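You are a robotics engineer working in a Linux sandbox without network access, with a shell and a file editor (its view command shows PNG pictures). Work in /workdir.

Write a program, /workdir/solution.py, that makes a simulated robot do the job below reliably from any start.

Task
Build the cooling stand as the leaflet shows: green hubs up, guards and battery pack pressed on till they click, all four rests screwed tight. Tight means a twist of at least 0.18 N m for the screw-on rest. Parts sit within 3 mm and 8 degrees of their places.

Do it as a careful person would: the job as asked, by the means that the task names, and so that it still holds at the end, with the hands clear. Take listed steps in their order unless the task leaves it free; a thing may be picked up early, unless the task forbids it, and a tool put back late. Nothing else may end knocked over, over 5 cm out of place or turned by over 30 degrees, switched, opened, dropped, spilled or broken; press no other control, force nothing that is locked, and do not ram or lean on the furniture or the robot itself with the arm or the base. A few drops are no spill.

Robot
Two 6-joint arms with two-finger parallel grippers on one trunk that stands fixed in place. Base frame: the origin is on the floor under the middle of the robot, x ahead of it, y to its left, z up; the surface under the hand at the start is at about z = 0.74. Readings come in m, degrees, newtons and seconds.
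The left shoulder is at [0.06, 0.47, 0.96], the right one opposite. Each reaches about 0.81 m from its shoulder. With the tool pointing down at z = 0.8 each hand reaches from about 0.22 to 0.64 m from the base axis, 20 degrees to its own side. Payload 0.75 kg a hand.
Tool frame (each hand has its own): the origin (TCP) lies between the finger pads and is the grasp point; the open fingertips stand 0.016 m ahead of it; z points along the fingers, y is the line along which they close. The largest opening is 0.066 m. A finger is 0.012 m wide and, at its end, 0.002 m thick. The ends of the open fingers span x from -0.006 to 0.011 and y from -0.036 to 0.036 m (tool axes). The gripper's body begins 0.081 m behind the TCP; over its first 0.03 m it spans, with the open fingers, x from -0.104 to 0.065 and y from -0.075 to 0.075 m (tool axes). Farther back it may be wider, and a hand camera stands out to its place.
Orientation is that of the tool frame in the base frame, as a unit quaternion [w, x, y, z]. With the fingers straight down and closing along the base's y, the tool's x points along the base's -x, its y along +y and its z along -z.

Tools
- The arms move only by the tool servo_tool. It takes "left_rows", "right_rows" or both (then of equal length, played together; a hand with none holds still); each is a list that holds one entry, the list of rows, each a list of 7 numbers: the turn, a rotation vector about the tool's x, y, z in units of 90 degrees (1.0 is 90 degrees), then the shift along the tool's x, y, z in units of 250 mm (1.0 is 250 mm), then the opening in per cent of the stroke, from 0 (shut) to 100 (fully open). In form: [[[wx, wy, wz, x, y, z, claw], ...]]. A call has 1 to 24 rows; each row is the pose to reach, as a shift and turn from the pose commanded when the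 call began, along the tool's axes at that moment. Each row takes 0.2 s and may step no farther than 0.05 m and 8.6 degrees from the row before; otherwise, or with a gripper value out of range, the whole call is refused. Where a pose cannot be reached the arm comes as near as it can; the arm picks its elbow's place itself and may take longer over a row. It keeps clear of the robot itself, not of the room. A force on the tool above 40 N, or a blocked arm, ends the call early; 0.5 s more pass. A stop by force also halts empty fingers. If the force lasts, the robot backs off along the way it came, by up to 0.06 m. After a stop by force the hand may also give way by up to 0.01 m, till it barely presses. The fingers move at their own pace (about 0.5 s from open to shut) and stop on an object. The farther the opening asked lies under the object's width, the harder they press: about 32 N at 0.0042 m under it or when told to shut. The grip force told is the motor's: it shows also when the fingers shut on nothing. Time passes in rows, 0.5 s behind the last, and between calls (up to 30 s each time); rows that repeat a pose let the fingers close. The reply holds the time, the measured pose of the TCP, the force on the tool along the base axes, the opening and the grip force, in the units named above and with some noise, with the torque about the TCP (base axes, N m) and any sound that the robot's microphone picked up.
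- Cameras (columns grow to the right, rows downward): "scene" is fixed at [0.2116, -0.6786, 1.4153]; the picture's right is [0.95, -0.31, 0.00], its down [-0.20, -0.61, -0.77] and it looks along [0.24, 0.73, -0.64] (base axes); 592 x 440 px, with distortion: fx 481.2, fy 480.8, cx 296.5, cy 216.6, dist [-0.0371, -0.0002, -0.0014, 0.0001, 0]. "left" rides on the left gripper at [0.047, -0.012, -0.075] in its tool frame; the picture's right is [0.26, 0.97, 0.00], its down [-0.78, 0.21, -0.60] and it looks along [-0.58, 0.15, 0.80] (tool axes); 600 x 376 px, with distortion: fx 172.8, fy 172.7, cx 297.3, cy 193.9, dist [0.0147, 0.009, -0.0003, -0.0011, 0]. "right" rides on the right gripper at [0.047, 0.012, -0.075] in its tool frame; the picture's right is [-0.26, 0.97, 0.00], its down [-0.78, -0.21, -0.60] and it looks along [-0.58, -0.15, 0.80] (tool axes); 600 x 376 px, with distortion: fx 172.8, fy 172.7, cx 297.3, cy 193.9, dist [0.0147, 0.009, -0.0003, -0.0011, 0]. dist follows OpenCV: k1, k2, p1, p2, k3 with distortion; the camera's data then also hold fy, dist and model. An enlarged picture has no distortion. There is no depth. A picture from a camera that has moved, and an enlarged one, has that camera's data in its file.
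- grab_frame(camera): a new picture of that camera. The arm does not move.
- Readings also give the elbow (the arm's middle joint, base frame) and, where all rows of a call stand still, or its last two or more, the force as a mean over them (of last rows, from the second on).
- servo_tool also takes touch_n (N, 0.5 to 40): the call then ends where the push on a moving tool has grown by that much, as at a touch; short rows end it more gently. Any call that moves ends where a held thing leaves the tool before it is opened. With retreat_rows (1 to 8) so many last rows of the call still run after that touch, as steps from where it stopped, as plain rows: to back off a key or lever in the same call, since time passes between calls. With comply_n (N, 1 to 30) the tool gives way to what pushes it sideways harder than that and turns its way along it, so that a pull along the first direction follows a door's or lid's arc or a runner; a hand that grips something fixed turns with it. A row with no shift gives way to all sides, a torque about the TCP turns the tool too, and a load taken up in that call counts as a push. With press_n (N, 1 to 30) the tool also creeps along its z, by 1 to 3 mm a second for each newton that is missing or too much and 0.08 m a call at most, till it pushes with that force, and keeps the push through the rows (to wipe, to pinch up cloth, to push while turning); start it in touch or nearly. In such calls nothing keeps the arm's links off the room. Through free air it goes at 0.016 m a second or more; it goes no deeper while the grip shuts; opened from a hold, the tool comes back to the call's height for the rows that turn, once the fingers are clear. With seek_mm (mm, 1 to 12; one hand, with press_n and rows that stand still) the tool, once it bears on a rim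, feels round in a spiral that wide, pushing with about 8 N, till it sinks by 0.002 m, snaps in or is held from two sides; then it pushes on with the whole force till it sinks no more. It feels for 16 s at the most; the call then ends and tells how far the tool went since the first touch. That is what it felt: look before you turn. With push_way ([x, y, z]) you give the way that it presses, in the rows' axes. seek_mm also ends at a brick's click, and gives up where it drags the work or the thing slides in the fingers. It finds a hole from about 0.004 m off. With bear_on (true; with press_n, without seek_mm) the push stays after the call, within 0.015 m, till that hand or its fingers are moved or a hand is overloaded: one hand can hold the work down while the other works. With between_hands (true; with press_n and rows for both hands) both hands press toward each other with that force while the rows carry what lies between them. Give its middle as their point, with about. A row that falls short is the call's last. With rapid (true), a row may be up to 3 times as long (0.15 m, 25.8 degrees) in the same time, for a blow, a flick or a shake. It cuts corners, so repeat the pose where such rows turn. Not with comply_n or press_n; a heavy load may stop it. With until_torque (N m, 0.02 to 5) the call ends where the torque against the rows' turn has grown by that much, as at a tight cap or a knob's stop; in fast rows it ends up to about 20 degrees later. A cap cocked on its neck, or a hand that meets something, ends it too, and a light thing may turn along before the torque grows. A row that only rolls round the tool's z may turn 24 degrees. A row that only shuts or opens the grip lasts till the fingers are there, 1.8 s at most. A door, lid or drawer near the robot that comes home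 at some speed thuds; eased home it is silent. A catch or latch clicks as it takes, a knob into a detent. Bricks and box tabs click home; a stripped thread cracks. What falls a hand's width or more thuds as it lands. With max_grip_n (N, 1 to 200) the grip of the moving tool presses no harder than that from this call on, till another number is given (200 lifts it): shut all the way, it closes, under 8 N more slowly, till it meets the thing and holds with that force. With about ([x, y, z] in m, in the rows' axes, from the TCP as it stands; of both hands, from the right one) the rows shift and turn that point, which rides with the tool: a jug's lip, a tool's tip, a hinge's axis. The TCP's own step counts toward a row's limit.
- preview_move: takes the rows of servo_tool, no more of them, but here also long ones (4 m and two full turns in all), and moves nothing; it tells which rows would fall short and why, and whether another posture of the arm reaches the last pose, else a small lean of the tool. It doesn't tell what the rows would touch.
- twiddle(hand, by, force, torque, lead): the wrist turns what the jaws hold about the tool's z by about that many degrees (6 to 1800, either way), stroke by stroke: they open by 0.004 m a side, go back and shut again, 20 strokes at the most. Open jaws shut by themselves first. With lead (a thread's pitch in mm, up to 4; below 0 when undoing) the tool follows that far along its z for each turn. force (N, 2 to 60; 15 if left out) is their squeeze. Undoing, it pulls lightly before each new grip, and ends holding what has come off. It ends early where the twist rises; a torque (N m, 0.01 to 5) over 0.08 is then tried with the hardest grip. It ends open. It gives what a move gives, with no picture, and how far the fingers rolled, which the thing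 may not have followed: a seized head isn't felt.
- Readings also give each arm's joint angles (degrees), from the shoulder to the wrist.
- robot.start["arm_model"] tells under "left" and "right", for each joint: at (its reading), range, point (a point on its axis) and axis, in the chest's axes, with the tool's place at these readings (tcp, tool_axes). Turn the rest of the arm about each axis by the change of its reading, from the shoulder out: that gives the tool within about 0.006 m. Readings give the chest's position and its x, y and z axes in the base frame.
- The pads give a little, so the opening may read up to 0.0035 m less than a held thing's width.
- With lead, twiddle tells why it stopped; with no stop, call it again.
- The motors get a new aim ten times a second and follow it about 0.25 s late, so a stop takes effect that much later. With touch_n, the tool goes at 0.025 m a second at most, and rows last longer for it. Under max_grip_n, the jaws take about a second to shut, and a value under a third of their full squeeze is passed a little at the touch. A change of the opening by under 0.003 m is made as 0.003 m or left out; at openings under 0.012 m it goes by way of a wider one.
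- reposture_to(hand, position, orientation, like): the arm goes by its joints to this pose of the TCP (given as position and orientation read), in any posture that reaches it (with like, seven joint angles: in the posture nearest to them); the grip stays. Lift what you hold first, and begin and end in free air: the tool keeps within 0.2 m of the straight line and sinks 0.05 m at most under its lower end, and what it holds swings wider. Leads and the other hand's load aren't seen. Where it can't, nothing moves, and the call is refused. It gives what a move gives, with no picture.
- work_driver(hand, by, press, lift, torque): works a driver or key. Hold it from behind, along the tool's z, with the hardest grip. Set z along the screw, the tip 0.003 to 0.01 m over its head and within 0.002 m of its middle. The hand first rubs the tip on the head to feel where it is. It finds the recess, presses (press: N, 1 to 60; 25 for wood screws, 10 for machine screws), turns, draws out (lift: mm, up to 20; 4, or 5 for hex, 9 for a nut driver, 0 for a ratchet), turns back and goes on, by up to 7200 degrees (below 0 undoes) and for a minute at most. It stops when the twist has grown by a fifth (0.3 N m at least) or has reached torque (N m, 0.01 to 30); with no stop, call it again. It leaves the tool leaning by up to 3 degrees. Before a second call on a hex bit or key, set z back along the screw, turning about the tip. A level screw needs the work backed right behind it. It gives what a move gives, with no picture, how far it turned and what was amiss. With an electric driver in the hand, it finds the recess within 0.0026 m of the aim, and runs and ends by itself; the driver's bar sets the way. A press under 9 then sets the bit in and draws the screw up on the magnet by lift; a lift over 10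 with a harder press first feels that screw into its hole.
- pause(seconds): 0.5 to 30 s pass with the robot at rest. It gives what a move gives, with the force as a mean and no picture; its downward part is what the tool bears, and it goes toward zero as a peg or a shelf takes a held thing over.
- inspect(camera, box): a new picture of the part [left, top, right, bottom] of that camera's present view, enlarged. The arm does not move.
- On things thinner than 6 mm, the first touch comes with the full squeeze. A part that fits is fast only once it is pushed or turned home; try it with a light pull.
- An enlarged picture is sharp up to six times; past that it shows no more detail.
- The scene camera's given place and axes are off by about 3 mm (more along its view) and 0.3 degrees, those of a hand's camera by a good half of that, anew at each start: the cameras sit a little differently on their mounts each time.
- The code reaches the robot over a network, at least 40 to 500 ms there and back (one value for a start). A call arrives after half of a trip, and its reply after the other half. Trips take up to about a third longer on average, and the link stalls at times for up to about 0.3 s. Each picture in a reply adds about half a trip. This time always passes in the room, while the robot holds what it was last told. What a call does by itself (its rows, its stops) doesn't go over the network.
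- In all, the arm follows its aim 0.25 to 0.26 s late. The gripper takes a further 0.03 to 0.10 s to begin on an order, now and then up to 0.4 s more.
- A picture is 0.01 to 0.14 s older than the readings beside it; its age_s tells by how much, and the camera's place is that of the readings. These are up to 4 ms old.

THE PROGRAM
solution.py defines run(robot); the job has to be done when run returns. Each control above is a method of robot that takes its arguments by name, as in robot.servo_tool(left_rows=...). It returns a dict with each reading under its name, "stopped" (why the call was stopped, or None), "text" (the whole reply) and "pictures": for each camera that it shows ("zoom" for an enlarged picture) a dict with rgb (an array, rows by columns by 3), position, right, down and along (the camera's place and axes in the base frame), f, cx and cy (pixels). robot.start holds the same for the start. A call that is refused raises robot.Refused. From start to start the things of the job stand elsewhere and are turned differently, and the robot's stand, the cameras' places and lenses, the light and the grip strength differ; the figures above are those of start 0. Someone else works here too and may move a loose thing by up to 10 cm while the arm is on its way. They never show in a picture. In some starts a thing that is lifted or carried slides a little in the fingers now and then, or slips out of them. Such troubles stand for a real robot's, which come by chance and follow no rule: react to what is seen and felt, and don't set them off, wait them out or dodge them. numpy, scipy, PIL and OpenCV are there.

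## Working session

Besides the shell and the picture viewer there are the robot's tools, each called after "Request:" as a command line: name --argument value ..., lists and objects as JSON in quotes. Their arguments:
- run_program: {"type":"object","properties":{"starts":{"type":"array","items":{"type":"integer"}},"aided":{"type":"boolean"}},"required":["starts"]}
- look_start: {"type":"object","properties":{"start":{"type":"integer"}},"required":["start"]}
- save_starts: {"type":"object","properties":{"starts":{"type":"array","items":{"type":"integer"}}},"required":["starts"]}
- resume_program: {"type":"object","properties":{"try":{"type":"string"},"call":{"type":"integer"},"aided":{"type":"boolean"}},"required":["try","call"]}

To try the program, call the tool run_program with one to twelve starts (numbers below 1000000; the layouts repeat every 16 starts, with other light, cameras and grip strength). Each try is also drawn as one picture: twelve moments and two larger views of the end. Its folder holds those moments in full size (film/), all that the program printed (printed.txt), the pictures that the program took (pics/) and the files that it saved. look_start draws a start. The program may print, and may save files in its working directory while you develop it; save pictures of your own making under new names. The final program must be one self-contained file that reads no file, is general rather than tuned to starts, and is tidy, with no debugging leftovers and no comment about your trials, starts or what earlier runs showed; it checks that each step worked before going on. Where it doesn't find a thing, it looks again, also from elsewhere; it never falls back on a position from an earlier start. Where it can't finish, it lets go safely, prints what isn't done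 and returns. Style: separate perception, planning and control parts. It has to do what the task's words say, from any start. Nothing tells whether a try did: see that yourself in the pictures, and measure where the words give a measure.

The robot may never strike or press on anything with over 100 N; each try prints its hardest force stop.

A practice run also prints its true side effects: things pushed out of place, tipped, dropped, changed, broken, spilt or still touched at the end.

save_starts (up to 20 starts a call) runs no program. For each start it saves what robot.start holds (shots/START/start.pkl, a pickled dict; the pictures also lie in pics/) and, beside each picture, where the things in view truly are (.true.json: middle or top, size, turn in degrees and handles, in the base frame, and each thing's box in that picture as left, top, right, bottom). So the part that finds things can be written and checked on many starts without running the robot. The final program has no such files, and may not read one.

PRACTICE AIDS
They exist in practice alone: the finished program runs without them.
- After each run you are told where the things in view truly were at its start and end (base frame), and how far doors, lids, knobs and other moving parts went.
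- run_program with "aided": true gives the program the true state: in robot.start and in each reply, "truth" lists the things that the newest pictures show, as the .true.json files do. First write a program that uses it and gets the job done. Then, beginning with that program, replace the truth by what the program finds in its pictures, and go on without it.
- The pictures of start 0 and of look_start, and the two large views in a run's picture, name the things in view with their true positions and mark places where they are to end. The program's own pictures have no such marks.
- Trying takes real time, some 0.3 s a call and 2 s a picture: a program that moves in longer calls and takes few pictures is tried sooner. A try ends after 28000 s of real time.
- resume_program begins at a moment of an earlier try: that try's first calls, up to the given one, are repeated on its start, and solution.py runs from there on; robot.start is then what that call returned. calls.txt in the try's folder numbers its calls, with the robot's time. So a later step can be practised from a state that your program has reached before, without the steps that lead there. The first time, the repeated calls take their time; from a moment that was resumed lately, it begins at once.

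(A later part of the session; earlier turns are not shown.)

```bash
cd /workdir && wc -l src/*.py && sed -n 1,420p solution.py
```

```text
   142 src/a_0base.py
    58 src/a_linkage.py
   289 src/b_shapes.py
   200 src/c_fit.py
    73 src/d_camera.py
   189 src/e_find.py
   392 src/g_plan.py
   143 src/m_arm.py
   336 src/n_hand.py
   164 src/s_survey.py
   164 src/w_job.py
    12 src/z_run.py
  2162 total
"""Builds the cooling stand: filters, fans, guards, battery pack, spacer posts, screw-on rests.

The file has five parts: geometry, the shapes of the things, perception, planning and control.
The job that strings them together comes last. Lengths are in metres and angles in degrees;
a pose is a 4 x 4 matrix.
"""
import itertools
from contextlib import suppress
from copy import copy
from dataclasses import dataclass, replace
from functools import cache, cached_property

import cv2
import numpy as np
from scipy.optimize import least_squares
from scipy.spatial import ConvexHull
from scipy.spatial.transform import Rotation

# ======================================================================================
# Geometry
# ======================================================================================

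MM = 0.001
X, Y, Z = np.eye(3)
DOWN = np.diag([-1.0, 1.0, -1.0])        # a tool that points down and closes along y


def unit(v):
    v = np.asarray(v, float)
    return v / np.maximum(np.linalg.norm(v, axis=-1, keepdims=True), 1e-12)


def spin(vector):
    """Rotation matrix of a rotation vector in degrees."""
    return cv2.Rodrigues(np.radians(np.asarray(vector, float)))[0]


def spin_of(rotation):
    """Rotation vector, in degrees, of a rotation matrix."""
    return Rotation.from_matrix(rotation[:3, :3]).as_rotvec(degrees=True)


def pose(position=(0, 0, 0), rotation=None):
    result = np.eye(4)
    result[:3, 3] = position
    if rotation is not None:
        result[:3, :3] = rotation
    return result


def turn(vector, about=(0, 0, 0)):
    """The motion that turns by a rotation vector about a point."""
    rotation = spin(vector)
    return pose(np.asarray(about) - rotation @ about, rotation)


def inverse(p):
    return pose(-p[:3, :3].T @ p[:3, 3], p[:3, :3].T)


def carry(p, points):
    return np.asarray(points) @ p[:3, :3].T + p[:3, 3]


def blend(a, b, share):
    """The pose that lies the given share of the way from a to b."""
    rotation = spin(share * spin_of(b[:3, :3] @ a[:3, :3].T)) @ a[:3, :3]
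    return pose(a[:3, 3] + share * (b[:3, 3] - a[:3, 3]), rotation)


def gap(a, b):
    """Distance and angle between two poses."""
    return np.linalg.norm(a[:3, 3] - b[:3, 3]), np.linalg.norm(spin_of(a[:3, :3].T @ b[:3, :3]))


def angle_between(a, b):
    return np.degrees(np.arccos(np.clip(unit(a) @ unit(b), -1, 1)))


def swing(a, b):
    """The least rotation that takes direction a to direction b."""
    return spin(unit(np.cross(a, b)) * angle_between(a, b))


def level(place, z=None):
    """The pose set upright, and at another height if one is given."""
    return pose([*place[:2, 3], place[2, 3] if z is None else z], swing(place[:3, 2], Z) @ place[:3, :3])


def wrap(angle, period=360.0):
    return (angle + period / 2) % period - period / 2


def heading(direction):
    return np.degrees(np.arctan2(direction[1], direction[0]))


def compass(angle):
    """Level unit vectors with the given headings."""
    a = np.radians(angle)
    return np.stack([np.cos(a), np.sin(a), np.zeros_like(a)], axis=-1)


class Solid:
    """A convex body: the hull of some corners."""

    def __init__(self, corners, planes=None):
        self.corners = np.asarray(corners, float)
        if planes is None:
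            planes = np.unique(ConvexHull(self.corners).equations.round(7), axis=0)
        self.planes = planes

    def at(self, p):
        return Solid(carry(p, self.corners), self.planes @ inverse(p))

    def depth(self, points):
        """About how far each point lies outside the body; below zero inside."""
        return (points @ self.planes[:, :3].T + self.planes[:, 3]).max(axis=1)

    def wire(self, step):
        """Points along the edges."""
        faces = ConvexHull(self.corners).simplices
        pairs = self.corners[np.unique(np.sort(faces[:, [0, 1, 1, 2, 2, 0]].reshape(-1, 2)), axis=0)]
        points = np.vstack([np.linspace(a, b, int(np.linalg.norm(b - a) / step) + 2) for a, b in pairs])
        return points[np.unique((points / step * 2).round(), axis=0, return_index=True)[1]]

    def hides(self, points, grow=0.0):
        """Which of the points cannot be seen from the origin for this body."""
        rate = points @ self.planes[:, :3].T
        cut = (grow - self.planes[:, 3]) / np.where(np.abs(rate) < 1e-12, 1e-12, rate)
        enter = np.where(rate < 0, cut, 0.0).max(axis=1)
        leave = np.where(rate >= 0, cut, 1.0).min(axis=1)
        return enter < leave


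def box(low, high):
    return Solid(list(itertools.product(*zip(low, high))))


def drum(x, y, radius, bottom, top):
    rim = compass(np.arange(0, 360, 30.0)) * radius + [x, y, 0]
    return Solid(np.vstack([rim + Z * bottom, rim + Z * top]))


def about(axis, angle):
    """Rotation matrix of a turn about one of the coordinate axes."""
    return spin(axis * angle)


class Linkage:
    """One arm's joints: waist, shoulder, elbow, forearm roll, wrist pitch and wrist roll."""

    UPPER, FORE, HAND = np.array([0.06, 0.0, 0.3]), 0.3, 0.2
    REACH = 0.81
    STRAIGHT = np.degrees(np.arctan2(UPPER[0], UPPER[2]))         # the elbow's angle at full stretch

    def __init__(self, start, side):
        model = start["arm_model"][side]
        self.shoulder = np.add(start["chest position"], model["point"][1])
        self.low, self.high = np.delete(model["range"], 2, axis=0).T

    def joints(self, q):
        """A point on each joint's axis, the axes, and the tool's pose."""
        waist = about(Z, q[0])
        fore = waist @ about(Y, q[1] + q[2])
        rolled = fore @ about(Z, q[3])
        hand = rolled @ about(Y, q[4]) @ about(Z, q[5])
        elbow = self.shoulder + waist @ about(Y, q[1]) @ self.UPPER
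        wrist = elbow + fore[:, 2] * self.FORE
        return (np.array([self.shoulder, self.shoulder, elbow, wrist, wrist, wrist]),
                np.array([Z, waist[:, 1], waist[:, 1], fore[:, 2], rolled[:, 1], hand[:, 2]]),
                pose(wrist + hand[:, 2] * self.HAND, hand))

    def tool(self, q):
        return self.joints(q)[2]

    def jacobian(self, q):
        """The TCP's shift and turn for a radian of each joint."""
        points, axes, tool = self.joints(q)
        return np.c_[np.cross(axes, tool[:3, 3] - points), axes].T

    def weight(self, q):
        """The torque of the arm's own weight about each joint."""
        points, axes, tool = self.joints(q)
        shoulder, elbow, wrist = points[1:4]
        links = (((shoulder + elbow) / 2, 7.8, 2), ((elbow + wrist) / 2, 7.3, 3), ((wrist + tool[:3, 3]) / 2, 8.8, 6))
        return sum((np.cross(middle - points, -newtons * Z) * axes).sum(axis=1) * (np.arange(6) < carriers)
                   for middle, newtons, carriers in links)

    def angles(self, tool):
        """The joint angles for a tool pose; out of reach, the elbow comes out straight."""
        x, y, z = tool[:3, 3] - tool[:3, 2] * self.HAND - self.shoulder
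        upper = np.linalg.norm(self.UPPER)
        bend = np.arccos(np.clip((x * x + y * y + z * z - upper ** 2 - self.FORE ** 2)
                                 / (2 * upper * self.FORE), -1, 1))
        pitch = np.arctan2(np.hypot(x, y), z) - np.arctan2(self.FORE * np.sin(bend), upper + self.FORE * np.cos(bend))
        waist = heading((x, y))
        m = (about(Z, waist) @ about(Y, np.degrees(pitch + bend))).T @ tool[:3, :3]
        return np.array([waist, np.degrees(pitch) - self.STRAIGHT, np.degrees(bend) + self.STRAIGHT,
                         heading(m[:, 2]), angle_between(m[:, 2], Z), heading((-m[2, 0], m[2, 1]))])


# ======================================================================================
# Shapes of the things
# ======================================================================================

# How the colour just inside an edge differs from that just outside, as weights of log(R, G, B).
ANY = (0.0, 0.0, 0.0)
BRIGHT = (0.33, 0.33, 0.33)
DARK = (-0.33, -0.33, -0.33)
GREEN = (-1.0, 2.0, -1.0)
NOT_GREEN = (1.0, -2.0, 1.0)
BLUE = (-1.0, 0.0, 1.0)
NOT_BLUE = (1.0, 0.0, -1.0)
YELLOW = (0.5, 0.5, -1.0)
ORANGE = (1.0, -0.6, -0.4)
NOT_ORANGE = (-1.0, 0.6, 0.4)
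PALE = (1.3, -0.8, 0.0)

# An edge is a table with one row for each of its points.
POINT, ALONG, OUTWARD, COLOUR, WEIGHT, GAIN = slice(0, 3), slice(3, 6), slice(6, 9), slice(9, 12), 12, 13


def edge(points, along, outward, colour, weight):
    table = np.ones((len(points), 14))
    table[:, POINT], table[:, ALONG], table[:, OUTWARD] = points, along, outward
    table[:, COLOUR], table[:, WEIGHT] = colour, weight
    return table


def faint(*tables):
    """Edges for which half the usual contrast will do."""
    table = np.vstack(tables)
    table[:, GAIN] = 2
    return table


def line(a, b, outward, colour, step=2 * MM, weight=1.0):
    a, b = np.asarray(a, float), np.asarray(b, float)
    count = max(2, round(np.linalg.norm(b - a) / step))
    shares = (np.arange(count)[:, None] + 0.5) / count
    return edge(a + shares * (b - a), unit(b - a), outward, colour, weight)


def circle(centre, radius, colour, count=32, weight=1.0):
    outward = compass(np.arange(count) * 360.0 / count + 5)
    return edge(centre + outward * radius, np.cross(Z, outward), outward, colour, weight)


def facing(table, eye, toward=True):
    """The rows of an edge whose outward side is turned toward the eye, or else away from it."""
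    return table[(((eye - table[:, POINT]) * table[:, OUTWARD]).sum(axis=1) > 0) == toward]


def rectangle(x0, x1, y0, y1, z, colour, step=2 * MM, weight=1.0):
    corners = [(x0, y0, z), (x1, y0, z), (x1, y1, z), (x0, y1, z)]
    return np.vstack([line(corners[i], corners[(i + 1) % 4], out, colour, step, weight)
                      for i, out in enumerate((-Y, X, Y, -X))])


def flanks(x, y, radius, bottom, top, eye, colour, step=2 * MM, weight=1.0):
    """The two outlines of an upright cylinder as the eye sees them."""
    to_eye = eye - (x, y, eye[2])
    half = np.degrees(np.arccos(min(1.0, radius / max(np.linalg.norm(to_eye), 1e-9))))
    sides = compass(heading(to_eye) + np.array([half, -half]))
    return np.vstack([line(out * radius + (x, y, bottom), out * radius + (x, y, top), out, colour,
                           step, weight) for out in sides])


def block_outline(half_x, half_y, height, eye, colour, weight=1.0):
    """Edges of a block under z = 0: its outline, and the rim of its top where a side shows."""
    def rim(z, tint, share):
        return rectangle(-half_x, half_x, -half_y, half_y, z, tint, 2.5 * MM, weight * share)
    return np.vstack([facing(rim(0, colour, 1.0), eye, False), facing(rim(0, ANY, 0.6), eye),
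                      facing(rim(-height, colour, 0.6), eye)])


# The plate's frame: the origin in the middle of its top, x from the battery holder to the fans.
TABLE_TOP, BOARD_HEIGHT, PLATE_HEIGHT = 0.74, 12 * MM, 16 * MM
BOARD_TOP = TABLE_TOP + BOARD_HEIGHT
PLATE_TOP = BOARD_TOP + PLATE_HEIGHT
PLATE_HALF = np.array([75, 155]) * MM
BAYS = np.array([(24, 78, 0), (24, 0, 0), (24, -78, 0)]) * MM
BAY_RADIUS = 21.8 * MM
PINS = np.array([bay + np.array([-way, way, 0]) * 20 * MM for bay in BAYS for way in (1, -1)])
PIN_RADIUS, PIN_HEIGHT = 1.8 * MM, 29.2 * MM
STUDS = np.array([(56, -136, 0), (56, 136, 0), (-56, -136, 0), (-56, 136, 0)]) * MM
STUD_RADIUS, STUD_HEIGHT = 2.8 * MM, 48.1 * MM
HOLDER = np.array([-45, 0, 0]) * MM
HOLDER_HALF, HOLDER_WALL, HOLDER_HEIGHT = np.array([14.4, 31.25]) * MM, 2.75 * MM, 6.4 * MM


def plate_edges(eye):
    def frame(centre, half, z, colour, step, weight=1.0):
        return rectangle(centre[0] - half[0], centre[0] + half[0], -half[1], half[1], z, colour, step * MM, weight)

    edges = [facing(frame(Z, PLATE_HALF, 0, NOT_GREEN, 5), eye, False),
             facing(frame(Z, PLATE_HALF, 0, ANY, 5, 0.5), eye),
             facing(frame(HOLDER, HOLDER_HALF, 0, DARK, 3), eye),
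             facing(frame(HOLDER, HOLDER_HALF, HOLDER_HEIGHT, BRIGHT, 3), eye),
             facing(frame(HOLDER, HOLDER_HALF - HOLDER_WALL, 0, BRIGHT, 3), eye, False),
             facing(frame(HOLDER, HOLDER_HALF - HOLDER_WALL, HOLDER_HEIGHT, DARK, 3), eye, False)]
    for bay in BAYS:
        edges += [facing(circle(bay, BAY_RADIUS, GREEN), eye), facing(circle(bay, BAY_RADIUS, DARK), eye, False)]
    for x, y, _ in PINS:
        edges += [flanks(x, y, PIN_RADIUS, 2 * MM, PIN_HEIGHT - 3 * MM, eye, YELLOW),
                  circle((x, y, PIN_HEIGHT), 1.1 * MM, BRIGHT, 6, 0.6)]
    for x, y, _ in STUDS:
        edges += [flanks(x, y, STUD_RADIUS, 2 * MM, STUD_HEIGHT - 2 * MM, eye, ANY, 3 * MM),
                  circle((x, y, STUD_HEIGHT), 2 * MM, BRIGHT, 8)]
    return np.vstack(edges)


# A part's frame: the origin in the middle of its top, z up.
SQUARE_HALF = 24.85 * MM
FILTER_HEIGHT, FAN_HEIGHT, GUARD_HEIGHT = 8.7 * MM, 15 * MM, 8.7 * MM
POST_RADIUS, POST_HEIGHT = 11 * MM, 38 * MM
REST_RADIUS, REST_HEIGHT = 15 * MM, 17 * MM
THREAD_PITCH = 1 * MM
IDLE_TWIST = 0.05           # N m: about what the wrist reads while a rest runs free
SNUG_TWIST = 0.14           # it reads more only when the rest has met the post
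TIGHT_TWIST = 0.22          # beyond the idle reading: the 0.18 N m that is asked for, and some to spare
CAP_RADIUS, CAP_HEIGHT = 13.5 * MM, 4 * MM
BATTERY_HALF, BATTERY_HEIGHT = np.array([11, 28]) * MM, 21 * MM
BATTERY_SLIM = 20.45 * MM   # the fingers read less than this across its height, and more across its width


def corner_holes():
    return np.vstack([circle((x, y, 0), 2.5 * MM, DARK, 10)
                      for x, y in itertools.product((-20 * MM, 20 * MM), repeat=2)])


def filter_edges(eye):
    return np.vstack([block_outline(SQUARE_HALF, SQUARE_HALF, FILTER_HEIGHT, eye, BLUE),
                      corner_holes(), circle((0, 0, 0), 21.1 * MM, NOT_BLUE, 40)])


def fan_edges(eye):
    return np.vstack([block_outline(SQUARE_HALF, SQUARE_HALF, FAN_HEIGHT, eye, ANY),
                      corner_holes(), circle((0, 0, 0), 23.7 * MM, ANY, 32, 0.6),
                      circle((0, 0, 0), 8.4 * MM, GREEN, 32)])


def guard_edges(eye):
    rings = [facing(circle((0, 0, 0), r * MM, BRIGHT, 24, 0.6), eye, False) for r in (5.4, 10.2, 14.8, 19.4)]
    return np.vstack([block_outline(SQUARE_HALF, SQUARE_HALF, GUARD_HEIGHT, eye, BRIGHT),
                      corner_holes(), circle((0, 0, 0), 23.4 * MM, DARK, 36), *rings])


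def bore(z, way):
    """The bevelled mouth of a post's bore, in an end that faces that way along z."""
    return np.vstack([circle((0, 0, z), 4.07 * MM, DARK, 16, 0.6),
                      circle((0, 0, z - way * 0.8 * MM), 3.3 * MM, DARK, 16, 0.6)])


def post_edges(eye):
    """The post is a mirror, so that each of its faces may look like what is round it."""
    rim = POST_RADIUS - 0.7 * MM
    sides = flanks(0, 0, POST_RADIUS, MM - POST_HEIGHT, -2 * MM, eye, ANY, 3 * MM, 0.5)
    foot = facing(circle((0, 0, -POST_HEIGHT), POST_RADIUS, ANY, 24, 0.4), eye)
    if eye[2] > 0.2 * np.linalg.norm(eye):
        return faint(sides, foot, circle((0, 0, 0), rim, PALE, 18), circle((0, 0, 0), rim, ANY, 19), bore(0, 1))
    return faint(sides, foot, facing(circle((0, 0, 0), rim, ANY, 36), eye))


def lying_post_edges(eye, up):
    """A lying post has a bright streak from end to end, where it mirrors the room and not the table."""
    edges = [faint(flanks(0, 0, POST_RADIUS, MM - POST_HEIGHT, -MM, eye, BRIGHT, 3 * MM, 0.5))]
    for z, way in ((0, 1), (-POST_HEIGHT, -1)):
        arc, to_eye = circle((0, 0, z - way * 0.5 * MM), POST_RADIUS - 0.2 * MM, BRIGHT, 72), unit(eye - Z * z)
        shown = arc[:, OUTWARD] @ to_eye
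        arc = arc[(shown > 0.2) & ((2 * shown[:, None] * arc[:, OUTWARD] - to_eye) @ up > 0.35)]
        arc[:, OUTWARD] = Z * way
        edges += [arc] + [bore(z, way)] * bool(to_eye[2] * way > 0.3)
    return np.vstack(edges)


def rest_edges(eye):
    return np.vstack([facing(circle((0, 0, -1.2 * MM), CAP_RADIUS, DARK, 40), eye, False),
                      facing(circle((0, 0, 0), 12 * MM, BRIGHT, 40, 0.5), eye),
                      facing(circle((0, 0, -CAP_HEIGHT - 0.4 * MM), CAP_RADIUS, NOT_ORANGE, 40), eye),
                      flanks(0, 0, REST_RADIUS, MM - REST_HEIGHT, -CAP_HEIGHT - MM, eye, ORANGE, 1.5 * MM, 0.5),
                      facing(circle((0, 0, -REST_HEIGHT), 14.5 * MM, ORANGE, 30, 0.5), eye)])


def battery_edges(eye):
    """A bar with rounded edges: a yellow sleeve between two black caps."""
    (half, end), sleeve, round_off = BATTERY_HALF, 23.9 * MM, 1.2 * MM
    outward = compass(np.arange(3.75, 360, 7.5))[:, [0, 2, 1]]
    section = (np.sign(outward) * [half - round_off, 0, BATTERY_HEIGHT / 2 - round_off]
               + outward * round_off - Z * BATTERY_HEIGHT / 2)
    front = ((eye - section) * outward).sum(axis=1) > 0
    edges = [line(section[i] - Y * (sleeve - MM), section[i] + Y * (sleeve - MM), outward[i], YELLOW)
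             for i in np.flatnonzero(front != np.roll(front, 1))]
    for way, normal in itertools.product((Y, -Y), (X, Z, -X, -Z)):
        middle = normal * [half, 0, BATTERY_HEIGHT / 2] - Z * BATTERY_HEIGHT / 2
        across = np.cross(normal, Y) * 8.3 * MM
        side_shows, end_shows = (eye - middle) @ normal > 0, eye @ way > end
        if side_shows:
            edges.append(line(middle + way * sleeve - across, middle + way * sleeve + across, way, YELLOW))
        if side_shows != end_shows:
            corner = middle + way * end - (way + normal) * 0.35 * MM
            edges.append(line(corner - across, corner + across, normal if end_shows else way, ANY, weight=0.5))
    return np.vstack(edges)


@dataclass(frozen=True, eq=False)
class Shape:
    name: str
    edges: callable
    solids: tuple
    half: tuple             # of its extent along x and y
    height: float
    period: float           # the least turn about z that leaves it the same; 0 if it is round
    lying_edges: callable = None

    def edges_seen(self, eye, up):
        return self.lying_edges(eye, up) if self.lying_edges and abs(up[2]) < 0.5 else self.edges(eye)

    @property
```

```bash
cd /workdir && sed -n 420,900p solution.py
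```

```text
    @property
    def middle(self):
        return -Z * self.height / 2

    @cached_property
    def wire(self):
        return np.vstack([solid.wire(4 * MM) for solid in self.solids])

    @cached_property
    def symmetries(self):
        """Motions that leave it as it is."""
        turns = [turn(Z * angle) for angle in np.arange(0, 360, self.period or 15)]
        return turns + [turn(X * 180, self.middle) @ each for each in turns if self is POST]


def block(name, edges, half, height, period, extras=()):
    return Shape(name, edges, (box((-half[0], -half[1], -height), (half[0], half[1], 0)), *extras),
                 tuple(half), height, period)


PLATE = block("plate", plate_edges, PLATE_HALF, 6 * MM, 360,
              [drum(x, y, PIN_RADIUS, 0, PIN_HEIGHT - 2 * MM) for x, y, _ in PINS]
              + [drum(x, y, STUD_RADIUS, 0, STUD_HEIGHT - MM) for x, y, _ in STUDS])
FILTER = block("dust filter", filter_edges, [SQUARE_HALF] * 2, FILTER_HEIGHT, 90)
FAN = block("fan", fan_edges, [SQUARE_HALF] * 2, FAN_HEIGHT, 90)
GUARD = block("finger guard", guard_edges, [SQUARE_HALF] * 2, GUARD_HEIGHT, 90)
BATTERY = Shape("battery pack", battery_edges,
                (box(np.r_[0.8 * MM - BATTERY_HALF, 0.8 * MM - BATTERY_HEIGHT], np.r_[BATTERY_HALF, 0] - 0.8 * MM),),
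                tuple(BATTERY_HALF), BATTERY_HEIGHT, 180)
POST = Shape("spacer post", post_edges, (drum(0, 0, POST_RADIUS, -POST_HEIGHT, 0),),
             (POST_RADIUS,) * 2, POST_HEIGHT, 0, lying_post_edges)
REST = Shape("screw-on rest", rest_edges,
             (drum(0, 0, CAP_RADIUS, -CAP_HEIGHT, -MM), drum(0, 0, REST_RADIUS - MM, -REST_HEIGHT, -CAP_HEIGHT)),
             (REST_RADIUS,) * 2, REST_HEIGHT, 0)


def assembly(parts):
    """The plate's shape with some parts on it, each given as its shape and its place on the plate."""
    def edges(eye):
        tables = [plate_edges(eye)]
        for shape, place in parts:
            table = shape.edges(carry(inverse(place), eye))
            for columns in (POINT, ALONG, OUTWARD):
                table[:, columns] = table[:, columns] @ place[:3, :3].T
            table[:, POINT] += place[:3, 3]
            table[:, WEIGHT] *= 0.4
            tables.append(table)
        return np.vstack(tables)

    solids = [solid.at(place) for shape, place in parts for solid in shape.solids]
    return replace(PLATE, edges=edges, solids=(*PLATE.solids, *solids))


# A finger in the tool's frame, with its inner face at y = 0.
FINGER = (Solid(np.array([(x, y, z) for x, thick, z in ((-1.5, 2, 16), (8.2, 2, 16), (21, 18, -37), (-14, 18, -37))
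                          for y in (0, thick)]) * MM),
          Solid(np.array([(x, y, z) for y in (0, 25) for x, z in (
              (21, -37), (28.5, -47), (29, -55), (20, -72), (-18, -72), (-18, -55), (-14, -37))]) * MM))
# The gripper's rail, the bracket on its one side and the hand's camera on the other.
BODY = tuple(box(np.multiply(low, MM), np.multiply(high, MM)) for low, high in (
    ((-40, -75, -190), (40, 75, -81)), ((-108, -28, -170), (-40, 28, -81)), ((28, -32, -100), (68, 32, -66))))

FINGERTIP, PAD_HALF_WIDTH, WIDEST = np.array([3.35, 0, 16]) * MM, 4.85 * MM, 66 * MM
SIGHT = unit([-47, 0, 85])               # from the hand's camera to what the fingers hold


@cache
def finger_solids(opening):
    sides = pose((0, opening / 2, 0)), pose((0, -opening / 2, 0), np.diag([1.0, -1.0, 1.0]))
    return [Solid(carry(side, part.corners), part.planes @ np.linalg.inv(side)) for side in sides for part in FINGER]


# ======================================================================================
# Perception: pictures, and fitting a shape's edges to them
# ======================================================================================

class View:
    """An undistorted picture, the pose of its camera, and the bodies that stand in the way."""

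    def __init__(self, picture, camera=None, screens=(), gains=1.0):
        self.rgb = cv2.GaussianBlur(np.float32(picture["rgb"] * gains), (0, 0), 0.7)
        self.f = float(picture["f"])
        self.centre = np.array([picture["cx"], picture["cy"]], float)
        self.size = np.array(self.rgb.shape[1::-1])
        self.camera = camera_pose(picture) if camera is None else camera
        self.screens = list(screens)          # in the camera's frame
        self.tones = {}

    def tone(self, blur):
        """The log colours, smoothed over so many pixels."""
        blur = round(blur)
        if blur not in self.tones:
            self.tones[blur] = logs(cv2.GaussianBlur(self.rgb, (0, 0), blur * 0.5))
        return self.tones[blur]

    def pixels(self, points):
        """Pixels of points that are given in the camera's frame."""
        return self.centre + self.f * points[..., :2] / np.maximum(points[..., 2:], 1e-3)

    def project(self, points):
        return self.pixels(carry(inverse(self.camera), points))

    def ray(self, pixel):
        return unit(self.camera[:3, :3] @ np.append((pixel - self.centre) / self.f, 1.0))

    def on_level(self, pixel, z):
        ray = self.ray(pixel)
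        return self.camera[:3, 3] + ray * (z - self.camera[2, 3]) / min(ray[2], -1e-3)

    def inside(self, pixels, margin=3):
        return ((pixels >= margin) & (pixels < self.size - margin)).all(axis=-1)

    def sample(self, pixels, image=None):
        pixels = np.asarray(pixels, np.float32)
        return cv2.remap(self.rgb if image is None else image, pixels[..., 0], pixels[..., 1],
                         cv2.INTER_LINEAR, borderMode=cv2.BORDER_REPLICATE)

    def shows(self, points, others=()):
        """Which points (base frame) are in the picture and hidden neither by a screen nor by others."""
        to_camera = inverse(self.camera)
        points = carry(to_camera, points)
        seen = self.inside(self.pixels(points)) & (points[:, 2] > 0.02)
        for solid in self.screens:
            seen &= ~solid.hides(points, 0.6 * MM)
        for solid in others:
            seen &= ~solid.at(to_camera).hides(points, 0.8 * MM)
        return seen

    def visible_edges(self, shape, place, others=()):
        """The rows of a shape's edge table that should show if it lies at the given place."""
        in_camera = inverse(self.camera) @ place
        table = shape.edges_seen(inverse(in_camera)[:3, 3], place[2, :3])
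        table = table[self.shows(carry(place, table[:, POINT]), others)]
        points = carry(in_camera, table[:, POINT])
        seen = np.ones(len(table), bool)
        for solid in shape.solids:
            seen &= ~solid.at(in_camera).hides(points, -0.7 * MM)
        return table[seen]

    def share_shown(self, shape, place, others=()):
        """How much of a shape's edges is in plain sight."""
        table = shape.edges_seen(carry(inverse(place), self.camera[:3, 3]), place[2, :3])
        return np.average(self.shows(carry(place, table[:, POINT]), others), weights=table[:, WEIGHT])

    def trace(self, table, in_camera):
        """Pixels and outward normals of an edge table at one pose, or at a stack of poses."""
        rotation = np.swapaxes(in_camera[..., :3, :3], -1, -2)
        points = table[:, POINT] @ rotation + in_camera[..., None, :3, 3]
        pixels = self.pixels(points)
        along = unit(self.pixels(points + 0.1 * MM * table[:, ALONG] @ rotation) - pixels)
        outward = self.pixels(points + 0.1 * MM * table[:, OUTWARD] @ rotation) - pixels
        normals = along[..., ::-1] * [1, -1]
        return pixels, normals * np.where((normals * outward).sum(axis=-1, keepdims=True) < 0, -1, 1)


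def camera_pose(picture):
    axes = np.array([picture["right"], picture["down"], picture["along"]], float).T
    u, _, vt = np.linalg.svd(axes)
    return pose(picture["position"], u @ vt)


def logs(rgb):
    return np.log(rgb + 12.0)


def contrast(inner, outer, table):
    """How well the step between two log colours agrees with the one an edge table expects: 0 to 1."""
    step, colour = inner - outer, table[..., COLOUR]
    expected = np.abs(colour).sum(axis=-1) > 0
    amount = np.where(expected, (step * colour).sum(axis=-1), 0.45 * np.linalg.norm(step, axis=-1))
    return np.clip((amount * table[..., GAIN] - 0.03) / 0.15, 0.0, 1.0)


def edge_candidates(view, pixels, normals, table, reach, keep=4):
    """Offsets along each normal at which the picture has an edge, and how well each suits."""
    side = 3
    steps = np.arange(-reach - side, reach + side + 1)
    track = pixels[:, None] + steps[:, None] * normals[:, None]
    along = normals[:, None, ::-1] * [1, -1]
    profile = sum(view.sample(track + k * along) for k in (-1, 0, 1)) / 3
    slope = np.linalg.norm(profile[:, 2:] - profile[:, :-2], axis=2)
    before, here, after = (slope[:, side - 1 + k:slope.shape[1] - side + 1 + k] for k in (-1, 0, 1))
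    tone = logs(profile)
    suits = contrast(tone[:, :-2 * side], tone[:, 2 * side:], table[:, None])
    suits *= (here >= before) & (here > after) & (here > 2.5)
    offsets = steps[side:-side] + 0.5 * (before - after) / np.minimum(before - 2 * here + after, -1e-6)
    rank = suits * here ** 0.5
    best = np.argsort(-rank, axis=1)[:, :keep]
    rank = np.take_along_axis(rank, best, 1)
    suits = np.take_along_axis(suits, best, 1) * (0.4 + 0.6 * rank / np.maximum(rank[:, :1], 1e-6))
    return np.take_along_axis(np.clip(offsets, -reach - 1, reach + 1), best, 1), suits


@dataclass
class Fit:
    place: np.ndarray       # pose in the base frame
    score: float = 0.0      # share of the expected edges that were found
    count: float = 0.0      # edge points that were expected


def best_of(*fits):
    return max(fits, key=lambda fit: fit.score)


def fit_shape(view, shape, guess, leeway, reach=8, others=(), pivot=None, start=None):
    """Move a shape till its edges lie on those of the picture, from up to reach pixels away.

    leeway tells how far the guess may be off: sideways and along the shape's z in mm, in tilt and
    about its z in degrees, the turns taken about the pivot. start is where the search begins.
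    """
    pivot = shape.middle if pivot is None else pivot
    scale = np.repeat([*np.multiply(leeway[:2], MM), *np.radians(leeway[2:])], [2, 1, 2, 1])
    to_camera = inverse(view.camera)
    place = guess if start is None else start
    for span in sorted({reach, max(3, reach // 2), 3}, reverse=True):
        table = view.visible_edges(shape, place, others)
        if len(table) < 12:
            return Fit(place)
        pixels, normals = view.trace(table, to_camera @ place)
        offsets, suits = edge_candidates(view, pixels, normals, table, span)
        for width in np.geomspace(span * 0.7, max(0.8, span * 0.2), 5):
            in_camera = to_camera @ place
            points = carry(in_camera, table[:, POINT])
            misses = offsets - ((view.pixels(points) - pixels) * normals).sum(axis=1)[:, None]
            belief = suits * np.exp(-0.5 * (misses / width) ** 2)
            pick = belief.argmax(axis=1)[:, None]
            miss = np.take_along_axis(misses, pick, 1)[:, 0]
            weight = np.take_along_axis(belief, pick, 1)[:, 0] * table[:, WEIGHT]
            pull = np.c_[normals, -(normals * points[:, :2]).sum(axis=1) / points[:, 2]]
            pull = (pull * view.f / points[:, 2:]) @ in_camera[:3, :3]
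            jacobian = np.c_[pull, np.cross(table[:, POINT] - pivot, pull)] * scale
            drift = inverse(guess) @ place
            drift = np.r_[carry(drift, pivot) - pivot, np.radians(spin_of(drift))] / scale
            trust = weight / (1.0 + width) ** 2
            normal = jacobian.T @ (jacobian * trust[:, None]) + np.eye(6)
            step = np.linalg.solve(normal, jacobian.T @ (trust * miss) - drift) * scale
            place = place @ pose(step[:3]) @ turn(np.degrees(step[3:]), pivot)
    found = (suits * np.exp(-0.5 * (misses / 1.3) ** 2)).max(axis=1)
    return Fit(place, float(found @ table[:, WEIGHT] / table[:, WEIGHT].sum()), table[:, WEIGHT].sum())


def search_shape(view, shape, guesses, leeway, radius, others=(), pivot=None, tries=3):
    """Like fit_shape, for one of several guesses that may be off by the radius across the view."""
    eye, axes = view.camera[:3, 3], view.camera[:3, :3]
    step = max(radius / 8, 1.5 * MM)
    shifts = np.arange(-round(radius / step), round(radius / step) + 1) * step
    shifts = np.array(list(itertools.product(shifts, shifts))) @ axes[:, :2].T
    starts = []
    for guess in guesses:
        table = view.visible_edges(shape, guess, others)
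        if len(table) < 12:
            continue
        table = table[::max(1, len(table) // 120)]
        depth = (carry(guess, table[:, POINT].mean(axis=0)) - eye) @ axes[:, 2]
        blur = np.clip(view.f * step / depth, 2, 12)
        places = np.tile(guess, (len(shifts), 1, 1))
        places[:, :3, 3] += shifts
        pixels, normals = view.trace(table, inverse(view.camera) @ places)
        inner, outer = (0.6 * view.sample(pixels + k * blur * normals, view.tone(blur)) for k in (-1, 1))
        scores = (contrast(inner, outer, table) * view.inside(pixels)) @ table[:, WEIGHT]
        for _ in range(-(-tries // len(guesses))):
            best = scores.argmax()
            starts.append((scores[best] / (table[:, WEIGHT].sum() + 5), guess, places[best], int(3 * blur)))
            scores[np.linalg.norm(shifts - shifts[best], axis=1) < 2.5 * step] = -1
    best = Fit(guesses[0])
    for _, guess, start, reach in sorted(starts, key=lambda entry: -entry[0])[:tries]:
        best = best_of(best, fit_shape(view, shape, guess, leeway, reach, others, pivot, start))
        if best.score > 0.85:
            break
    return best


# ======================================================================================
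# Perception: the hand cameras, and what the arms' readings are off by
# ======================================================================================

class HandCamera:
    """The camera on a gripper. Its views are placed by the arm's true pose and its own true mount."""

    def __init__(self, robot, arm):
        self.robot, self.arm = robot, arm
        self.lens = View(robot.start["pictures"][arm.side])
        self.given_mount = self.mount = inverse(arm.read_tool) @ self.lens.camera
        self.gains = np.ones(3)

    def balance(self, view, plate):
        """Take out the colour cast, going by the green of the board round the plate."""
        points = carry(plate, rectangle(-0.11, 0.088, -0.19, 0.19, -PLATE_HEIGHT, ANY, 5 * MM)[:, POINT])
        points = points[view.shows(points, [solid.at(plate) for solid in PLATE.solids])]
        if len(points) > 30:
            tone = logs(view.sample(view.project(points)[None])[0])
            self.gains = self.gains * np.exp(np.array([-0.19, 0, -0.17]) - np.median(tone - tone[:, 1:2], axis=0))

    def look(self, points=None, margin=0.0):
        """A picture of the whole field, or enlarged to just show the points with a margin round them."""
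        low, high = np.zeros(2), self.lens.size.astype(float)
        if points is not None:
            points = carry(inverse(self.arm.tool @ self.mount), np.atleast_2d(points))
            pixels, border = self.lens.pixels(points), self.lens.f * margin / np.maximum(points[:, 2:], 0.03)
            corners = np.clip([(pixels - border).min(axis=0), (pixels + border).max(axis=0)], low, high)
            half = np.clip((np.ptp(corners, axis=0) / high).max(), 1 / 6, 1) * high / 2
            middle = np.clip(corners.mean(axis=0), half, high - half)
            low, high = middle - half, middle + half
        reply = self.robot.inspect(camera=self.arm.side, box=[int(round(v)) for v in (*low, *high)])
        screens = [solid.at(inverse(self.mount)) for solid in finger_solids(self.arm.opening)]
        return View(reply["pictures"]["zoom"], self.arm.tool @ self.mount, screens, self.gains)


class Calibration:
    """Finds the joints' offsets, the cameras' mounts and the plate's place from views of the plate."""

    ARM_DOUBT = np.array([1.5, 1, 1, 3, 3, 4, 2, 2, 2, 0.25, 0.25, 0.25])     # degrees, mm, degrees
    PLATE_DOUBT = np.array([60, 60, 0.7, 15])                                 # mm, degrees
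    NOISE = np.repeat([0.5, 0.12], 3)                                         # mm, degrees

    def __init__(self, cameras, plate):
        self.cameras, self.first_plate, self.plate = cameras, plate, plate
        self.sightings = []
        self.doubts = np.r_[np.tile(self.ARM_DOUBT, len(cameras)), self.PLATE_DOUBT]
        self.values = np.zeros(len(self.doubts))

    def unpack(self, values):
        arms = {camera: (row[:6], camera.given_mount @ pose(row[6:9] * MM, spin(row[9:])))
                for camera, row in zip(self.cameras, values[:-4].reshape(-1, 12))}
        return arms, self.first_plate @ pose(values[-4:-1] * MM, spin(Z * values[-1]))

    def misses(self, values):
        arms, plate = self.unpack(values)
        result = [values / self.doubts]
        for camera, q, in_camera in self.sightings:
            offsets, mount = arms[camera]
            tool = camera.arm.linkage.tool(q + offsets)
            error = tool @ mount @ in_camera @ inverse(plate)
            result.append(np.r_[(carry(error, tool[:3, 3]) - tool[:3, 3]) / MM, spin_of(error)] / self.NOISE)
        return np.concatenate(result)

    def add(self, camera, view, seen_plate):
        """Take in one more view, and put the result to use."""
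        self.sightings.append((camera, camera.arm.q, inverse(view.camera) @ seen_plate))
        self.values = least_squares(self.misses, self.values, loss="soft_l1", f_scale=2, xtol=1e-4, ftol=1e-4).x
        arms, self.plate = self.unpack(self.values)
        for each, (offsets, mount) in arms.items():
            each.arm.offsets, each.mount = offsets, mount


# ======================================================================================
# Perception: finding the things
# ======================================================================================

class TopView:
    """The table as seen from straight above at some height, put together from views."""

    LOW, HIGH = np.array([0.25, -0.6]), np.array([0.85, 0.8])

    def __init__(self, views, z, step):
        self.z, self.step = z, step
        cells = np.stack(np.indices(((self.HIGH - self.LOW) / step).astype(int))[::-1], axis=-1)
        points = self.points(cells)
        rgb, self.quality = np.zeros(points.shape, np.float32), np.zeros(points.shape[:2])
        for view in views:
            to_eye = view.camera[:3, 3] - points
            quality = unit(to_eye)[..., 2] ** 3 * view.shows(points.reshape(-1, 3)).reshape(points.shape[:2])
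            better = quality > self.quality
            rgb[better], self.quality[better] = view.sample(view.project(points))[better], quality[better]
        tone = logs(rgb)
        self.seen, self.light = self.quality > 0, tone[..., 1]
        self.red, self.blue = tone[..., 0] - self.light, tone[..., 2] - self.light
        self.green = -self.red - self.blue

    def points(self, cells):
        """The points of cells that are given as column and row."""
        xy = self.LOW + np.asarray(cells)[..., ::-1] * self.step
        return np.concatenate([xy, np.full((*xy.shape[:-1], 1), self.z)], axis=-1)

    def blobs(self, mask, fill, thinnest):
        """The outlines of a mask's patches, with narrow gaps filled and thin streaks left out."""
        mask = (mask & self.seen).astype(np.uint8)
        for operation, size in ((cv2.MORPH_CLOSE, fill), (cv2.MORPH_OPEN, thinnest)):
            kernel = cv2.getStructuringElement(cv2.MORPH_ELLIPSE, (2 * int(size / self.step / 2) + 1,) * 2)
            mask = cv2.morphologyEx(mask, operation, kernel)
        return list(cv2.findContours(mask, cv2.RETR_EXTERNAL, cv2.CHAIN_APPROX_SIMPLE)[0])


def find_plate(view):
    """The plate is the oblong, green all round, with three green holes in it."""
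    top = TopView([view], PLATE_TOP, 4 * MM)
    green = ((np.clip(top.green / 0.25, 0, 1) - 0.5) * top.seen).astype(np.float32)
    around = np.stack([*np.indices((101, 101)) - 50, np.zeros((101, 101))], axis=-1) * top.step
    matches = []
    for yaw in range(0, 360, 5):
        points = around @ about(Z, yaw)
        outside = (np.abs(points[..., :2]) - PLATE_HALF).max(axis=-1)
        bays = np.linalg.norm(points[:, :, None] - BAYS, axis=-1).min(axis=-1) < BAY_RADIUS
        kernel = np.select([bays, outside < 0, outside < 20 * MM], [3, -1, 2]).astype(np.float32)
        _, score, _, cell = cv2.minMaxLoc(cv2.filter2D(green, -1, kernel, borderType=cv2.BORDER_CONSTANT))
        matches.append((score, pose(top.points(cell), about(Z, yaw))))
    guess = max(matches, key=lambda match: match[0])[1]
    guesses = [guess, guess @ turn(Z * 180)]
    fit = search_shape(view, PLATE, guesses, (20, 20, 5, 5), 20 * MM, tries=4)
    return fit_shape(view, PLATE, fit.place, (20, 20, 5, 5), 5)


def find_stand(view, stand, plate):
    """Fit the stand, as far as it is built, within a hand's width of where its plate was."""
    fits = [fit_shape(view, stand, plate, (3, 1, 0.25, 1), 4)]
    for yaw in range(-30, 31, 5):
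        coarse = search_shape(view, stand, [plate @ turn(Z * yaw)], (60, 1, 0.25, 5), 0.11)
        fits.append(search_shape(view, stand, [coarse.place], (20, 1, 0.25, 5), 20 * MM))
    return max(fits, key=lambda fit: fit.score * fit.count)


def find_board(views):
    """The green board as a solid; None if it doesn't show."""
    top = TopView(views, BOARD_TOP, 1.5 * MM)
    patches = top.blobs(top.green > 0.2, 0, 30 * MM)
    large = [patch for patch in patches if cv2.contourArea(patch) * top.step ** 2 > 0.003]
    if not large:
        return None
    corners = top.points(cv2.boxPoints(cv2.minAreaRect(np.vstack(large))))
    return Solid(np.vstack([corners, corners - Z * BOARD_HEIGHT]))


def find_leaflet(views, plate):
    """The leaflet, which leans back behind the board, as a solid; None if it doesn't show.

    Its foot is the longest straight side of the patch of paper, as far as the paper runs on unbroken.
    """
    top = TopView(views, TABLE_TOP, 3 * MM)
    points = top.points(np.stack(np.indices(top.seen.shape)[::-1], axis=-1))
    behind = carry(inverse(plate), points)
    paper = (top.blue - top.red < 0.08) & (behind[..., 0] > 0.1) & (np.abs(behind[..., 1]) < 0.35)
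    patches = top.blobs(paper, 0, 30 * MM)
    if not patches:
        return None
    patch = max(patches, key=cv2.contourArea)
    corners = top.points(cv2.approxPolyDP(patch, 2, True)[:, 0])
    sides = np.roll(corners, -1, axis=0) - corners
    front = (-sides @ plate[:3, 1]).argmax()
    start, along = corners[front], unit(sides[front])
    back = np.cross(Z, along)
    inside = points[cv2.drawContours(np.zeros(paper.shape, np.uint8), [patch], 0, 1, cv2.FILLED) > 0] - start
    marks = np.sort(inside[np.abs(inside @ back - 9 * MM) < 6 * MM] @ along)
    foot = max(np.split(marks, np.flatnonzero(np.diff(marks) > 9 * MM) + 1), key=len)
    return Solid([start + along * end + back * depth + Z * height for end in (foot[0] - 5 * MM, foot[-1] + 5 * MM)
                  for depth, height in ((0, 0), (0.113, 0.28), (0.2, 0.28), (0.2, 0))])


def colour_spots(view):
    """Points over the table where the colours suggest a part, each with the shape it may be."""
    top = TopView([view], BOARD_TOP + 10 * MM, 1.25 * MM)
    red, blue, light = top.red, top.blue, top.light
    usual = np.median(light[top.quality > 0.3]) if (top.quality > 0.3).any() else 0.0
    plain = (red > -0.075) & (blue < 0.07)
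    yellow = (blue < -0.5) & (red > -0.05) & (red < 0.4) & (light > usual - 0.4)
    pale = plain & (blue > -0.2) & (light > usual + 0.05)
    around = cv2.medianBlur(np.uint8(40 * np.where(top.seen, light, usual)), 81) / 40
    bright = plain & (blue > -0.2) & (light > around + 0.15)        # stands out even from a sheen on the table
    kinds = ((FILTER, blue - red > 0.5, 4, 0, (35, 85)),             # mask, fill, thinnest, sizes in mm
             (FAN, top.green > 0.68, 0, 6, (8, 26)),
             (BATTERY, yellow, 0, 8, (25, 80)),
             (GUARD, pale, 6, 12, (35, 85)),
             (GUARD, bright, 12, 20, (45, 85)),
             (REST, plain & ~yellow & (light < usual + 0.15), 0, 13, (20, 48)),
             (REST, (red > 0.4) & (blue < -0.1), 6, 0, (18, 42)),
             (POST, pale, 6, 6, (14, 50)))
    spots = []
    for shape, mask, fill, thinnest, (least, most) in kinds:
        for patch in top.blobs(mask & (top.quality > 0.2), fill * MM, thinnest * MM):
            cell, radius = cv2.minEnclosingCircle(patch)
            spot = top.points(cell)
            is_new = all(other is not shape or np.linalg.norm(spot - at) > 6 * MM for other, at in spots)
            if least <= 2 * radius * top.step / MM <= most and is_new:
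                spots.append((shape, spot))
    return spots


def find_part(view, shape, spot, floor, others=()):
    """Fit a part that shows at a spot, whichever way it is turned, over a floor of that height."""
    pixel = view.project(spot)

    def search(rotation, half_height, yaws, leeway, tries):
```

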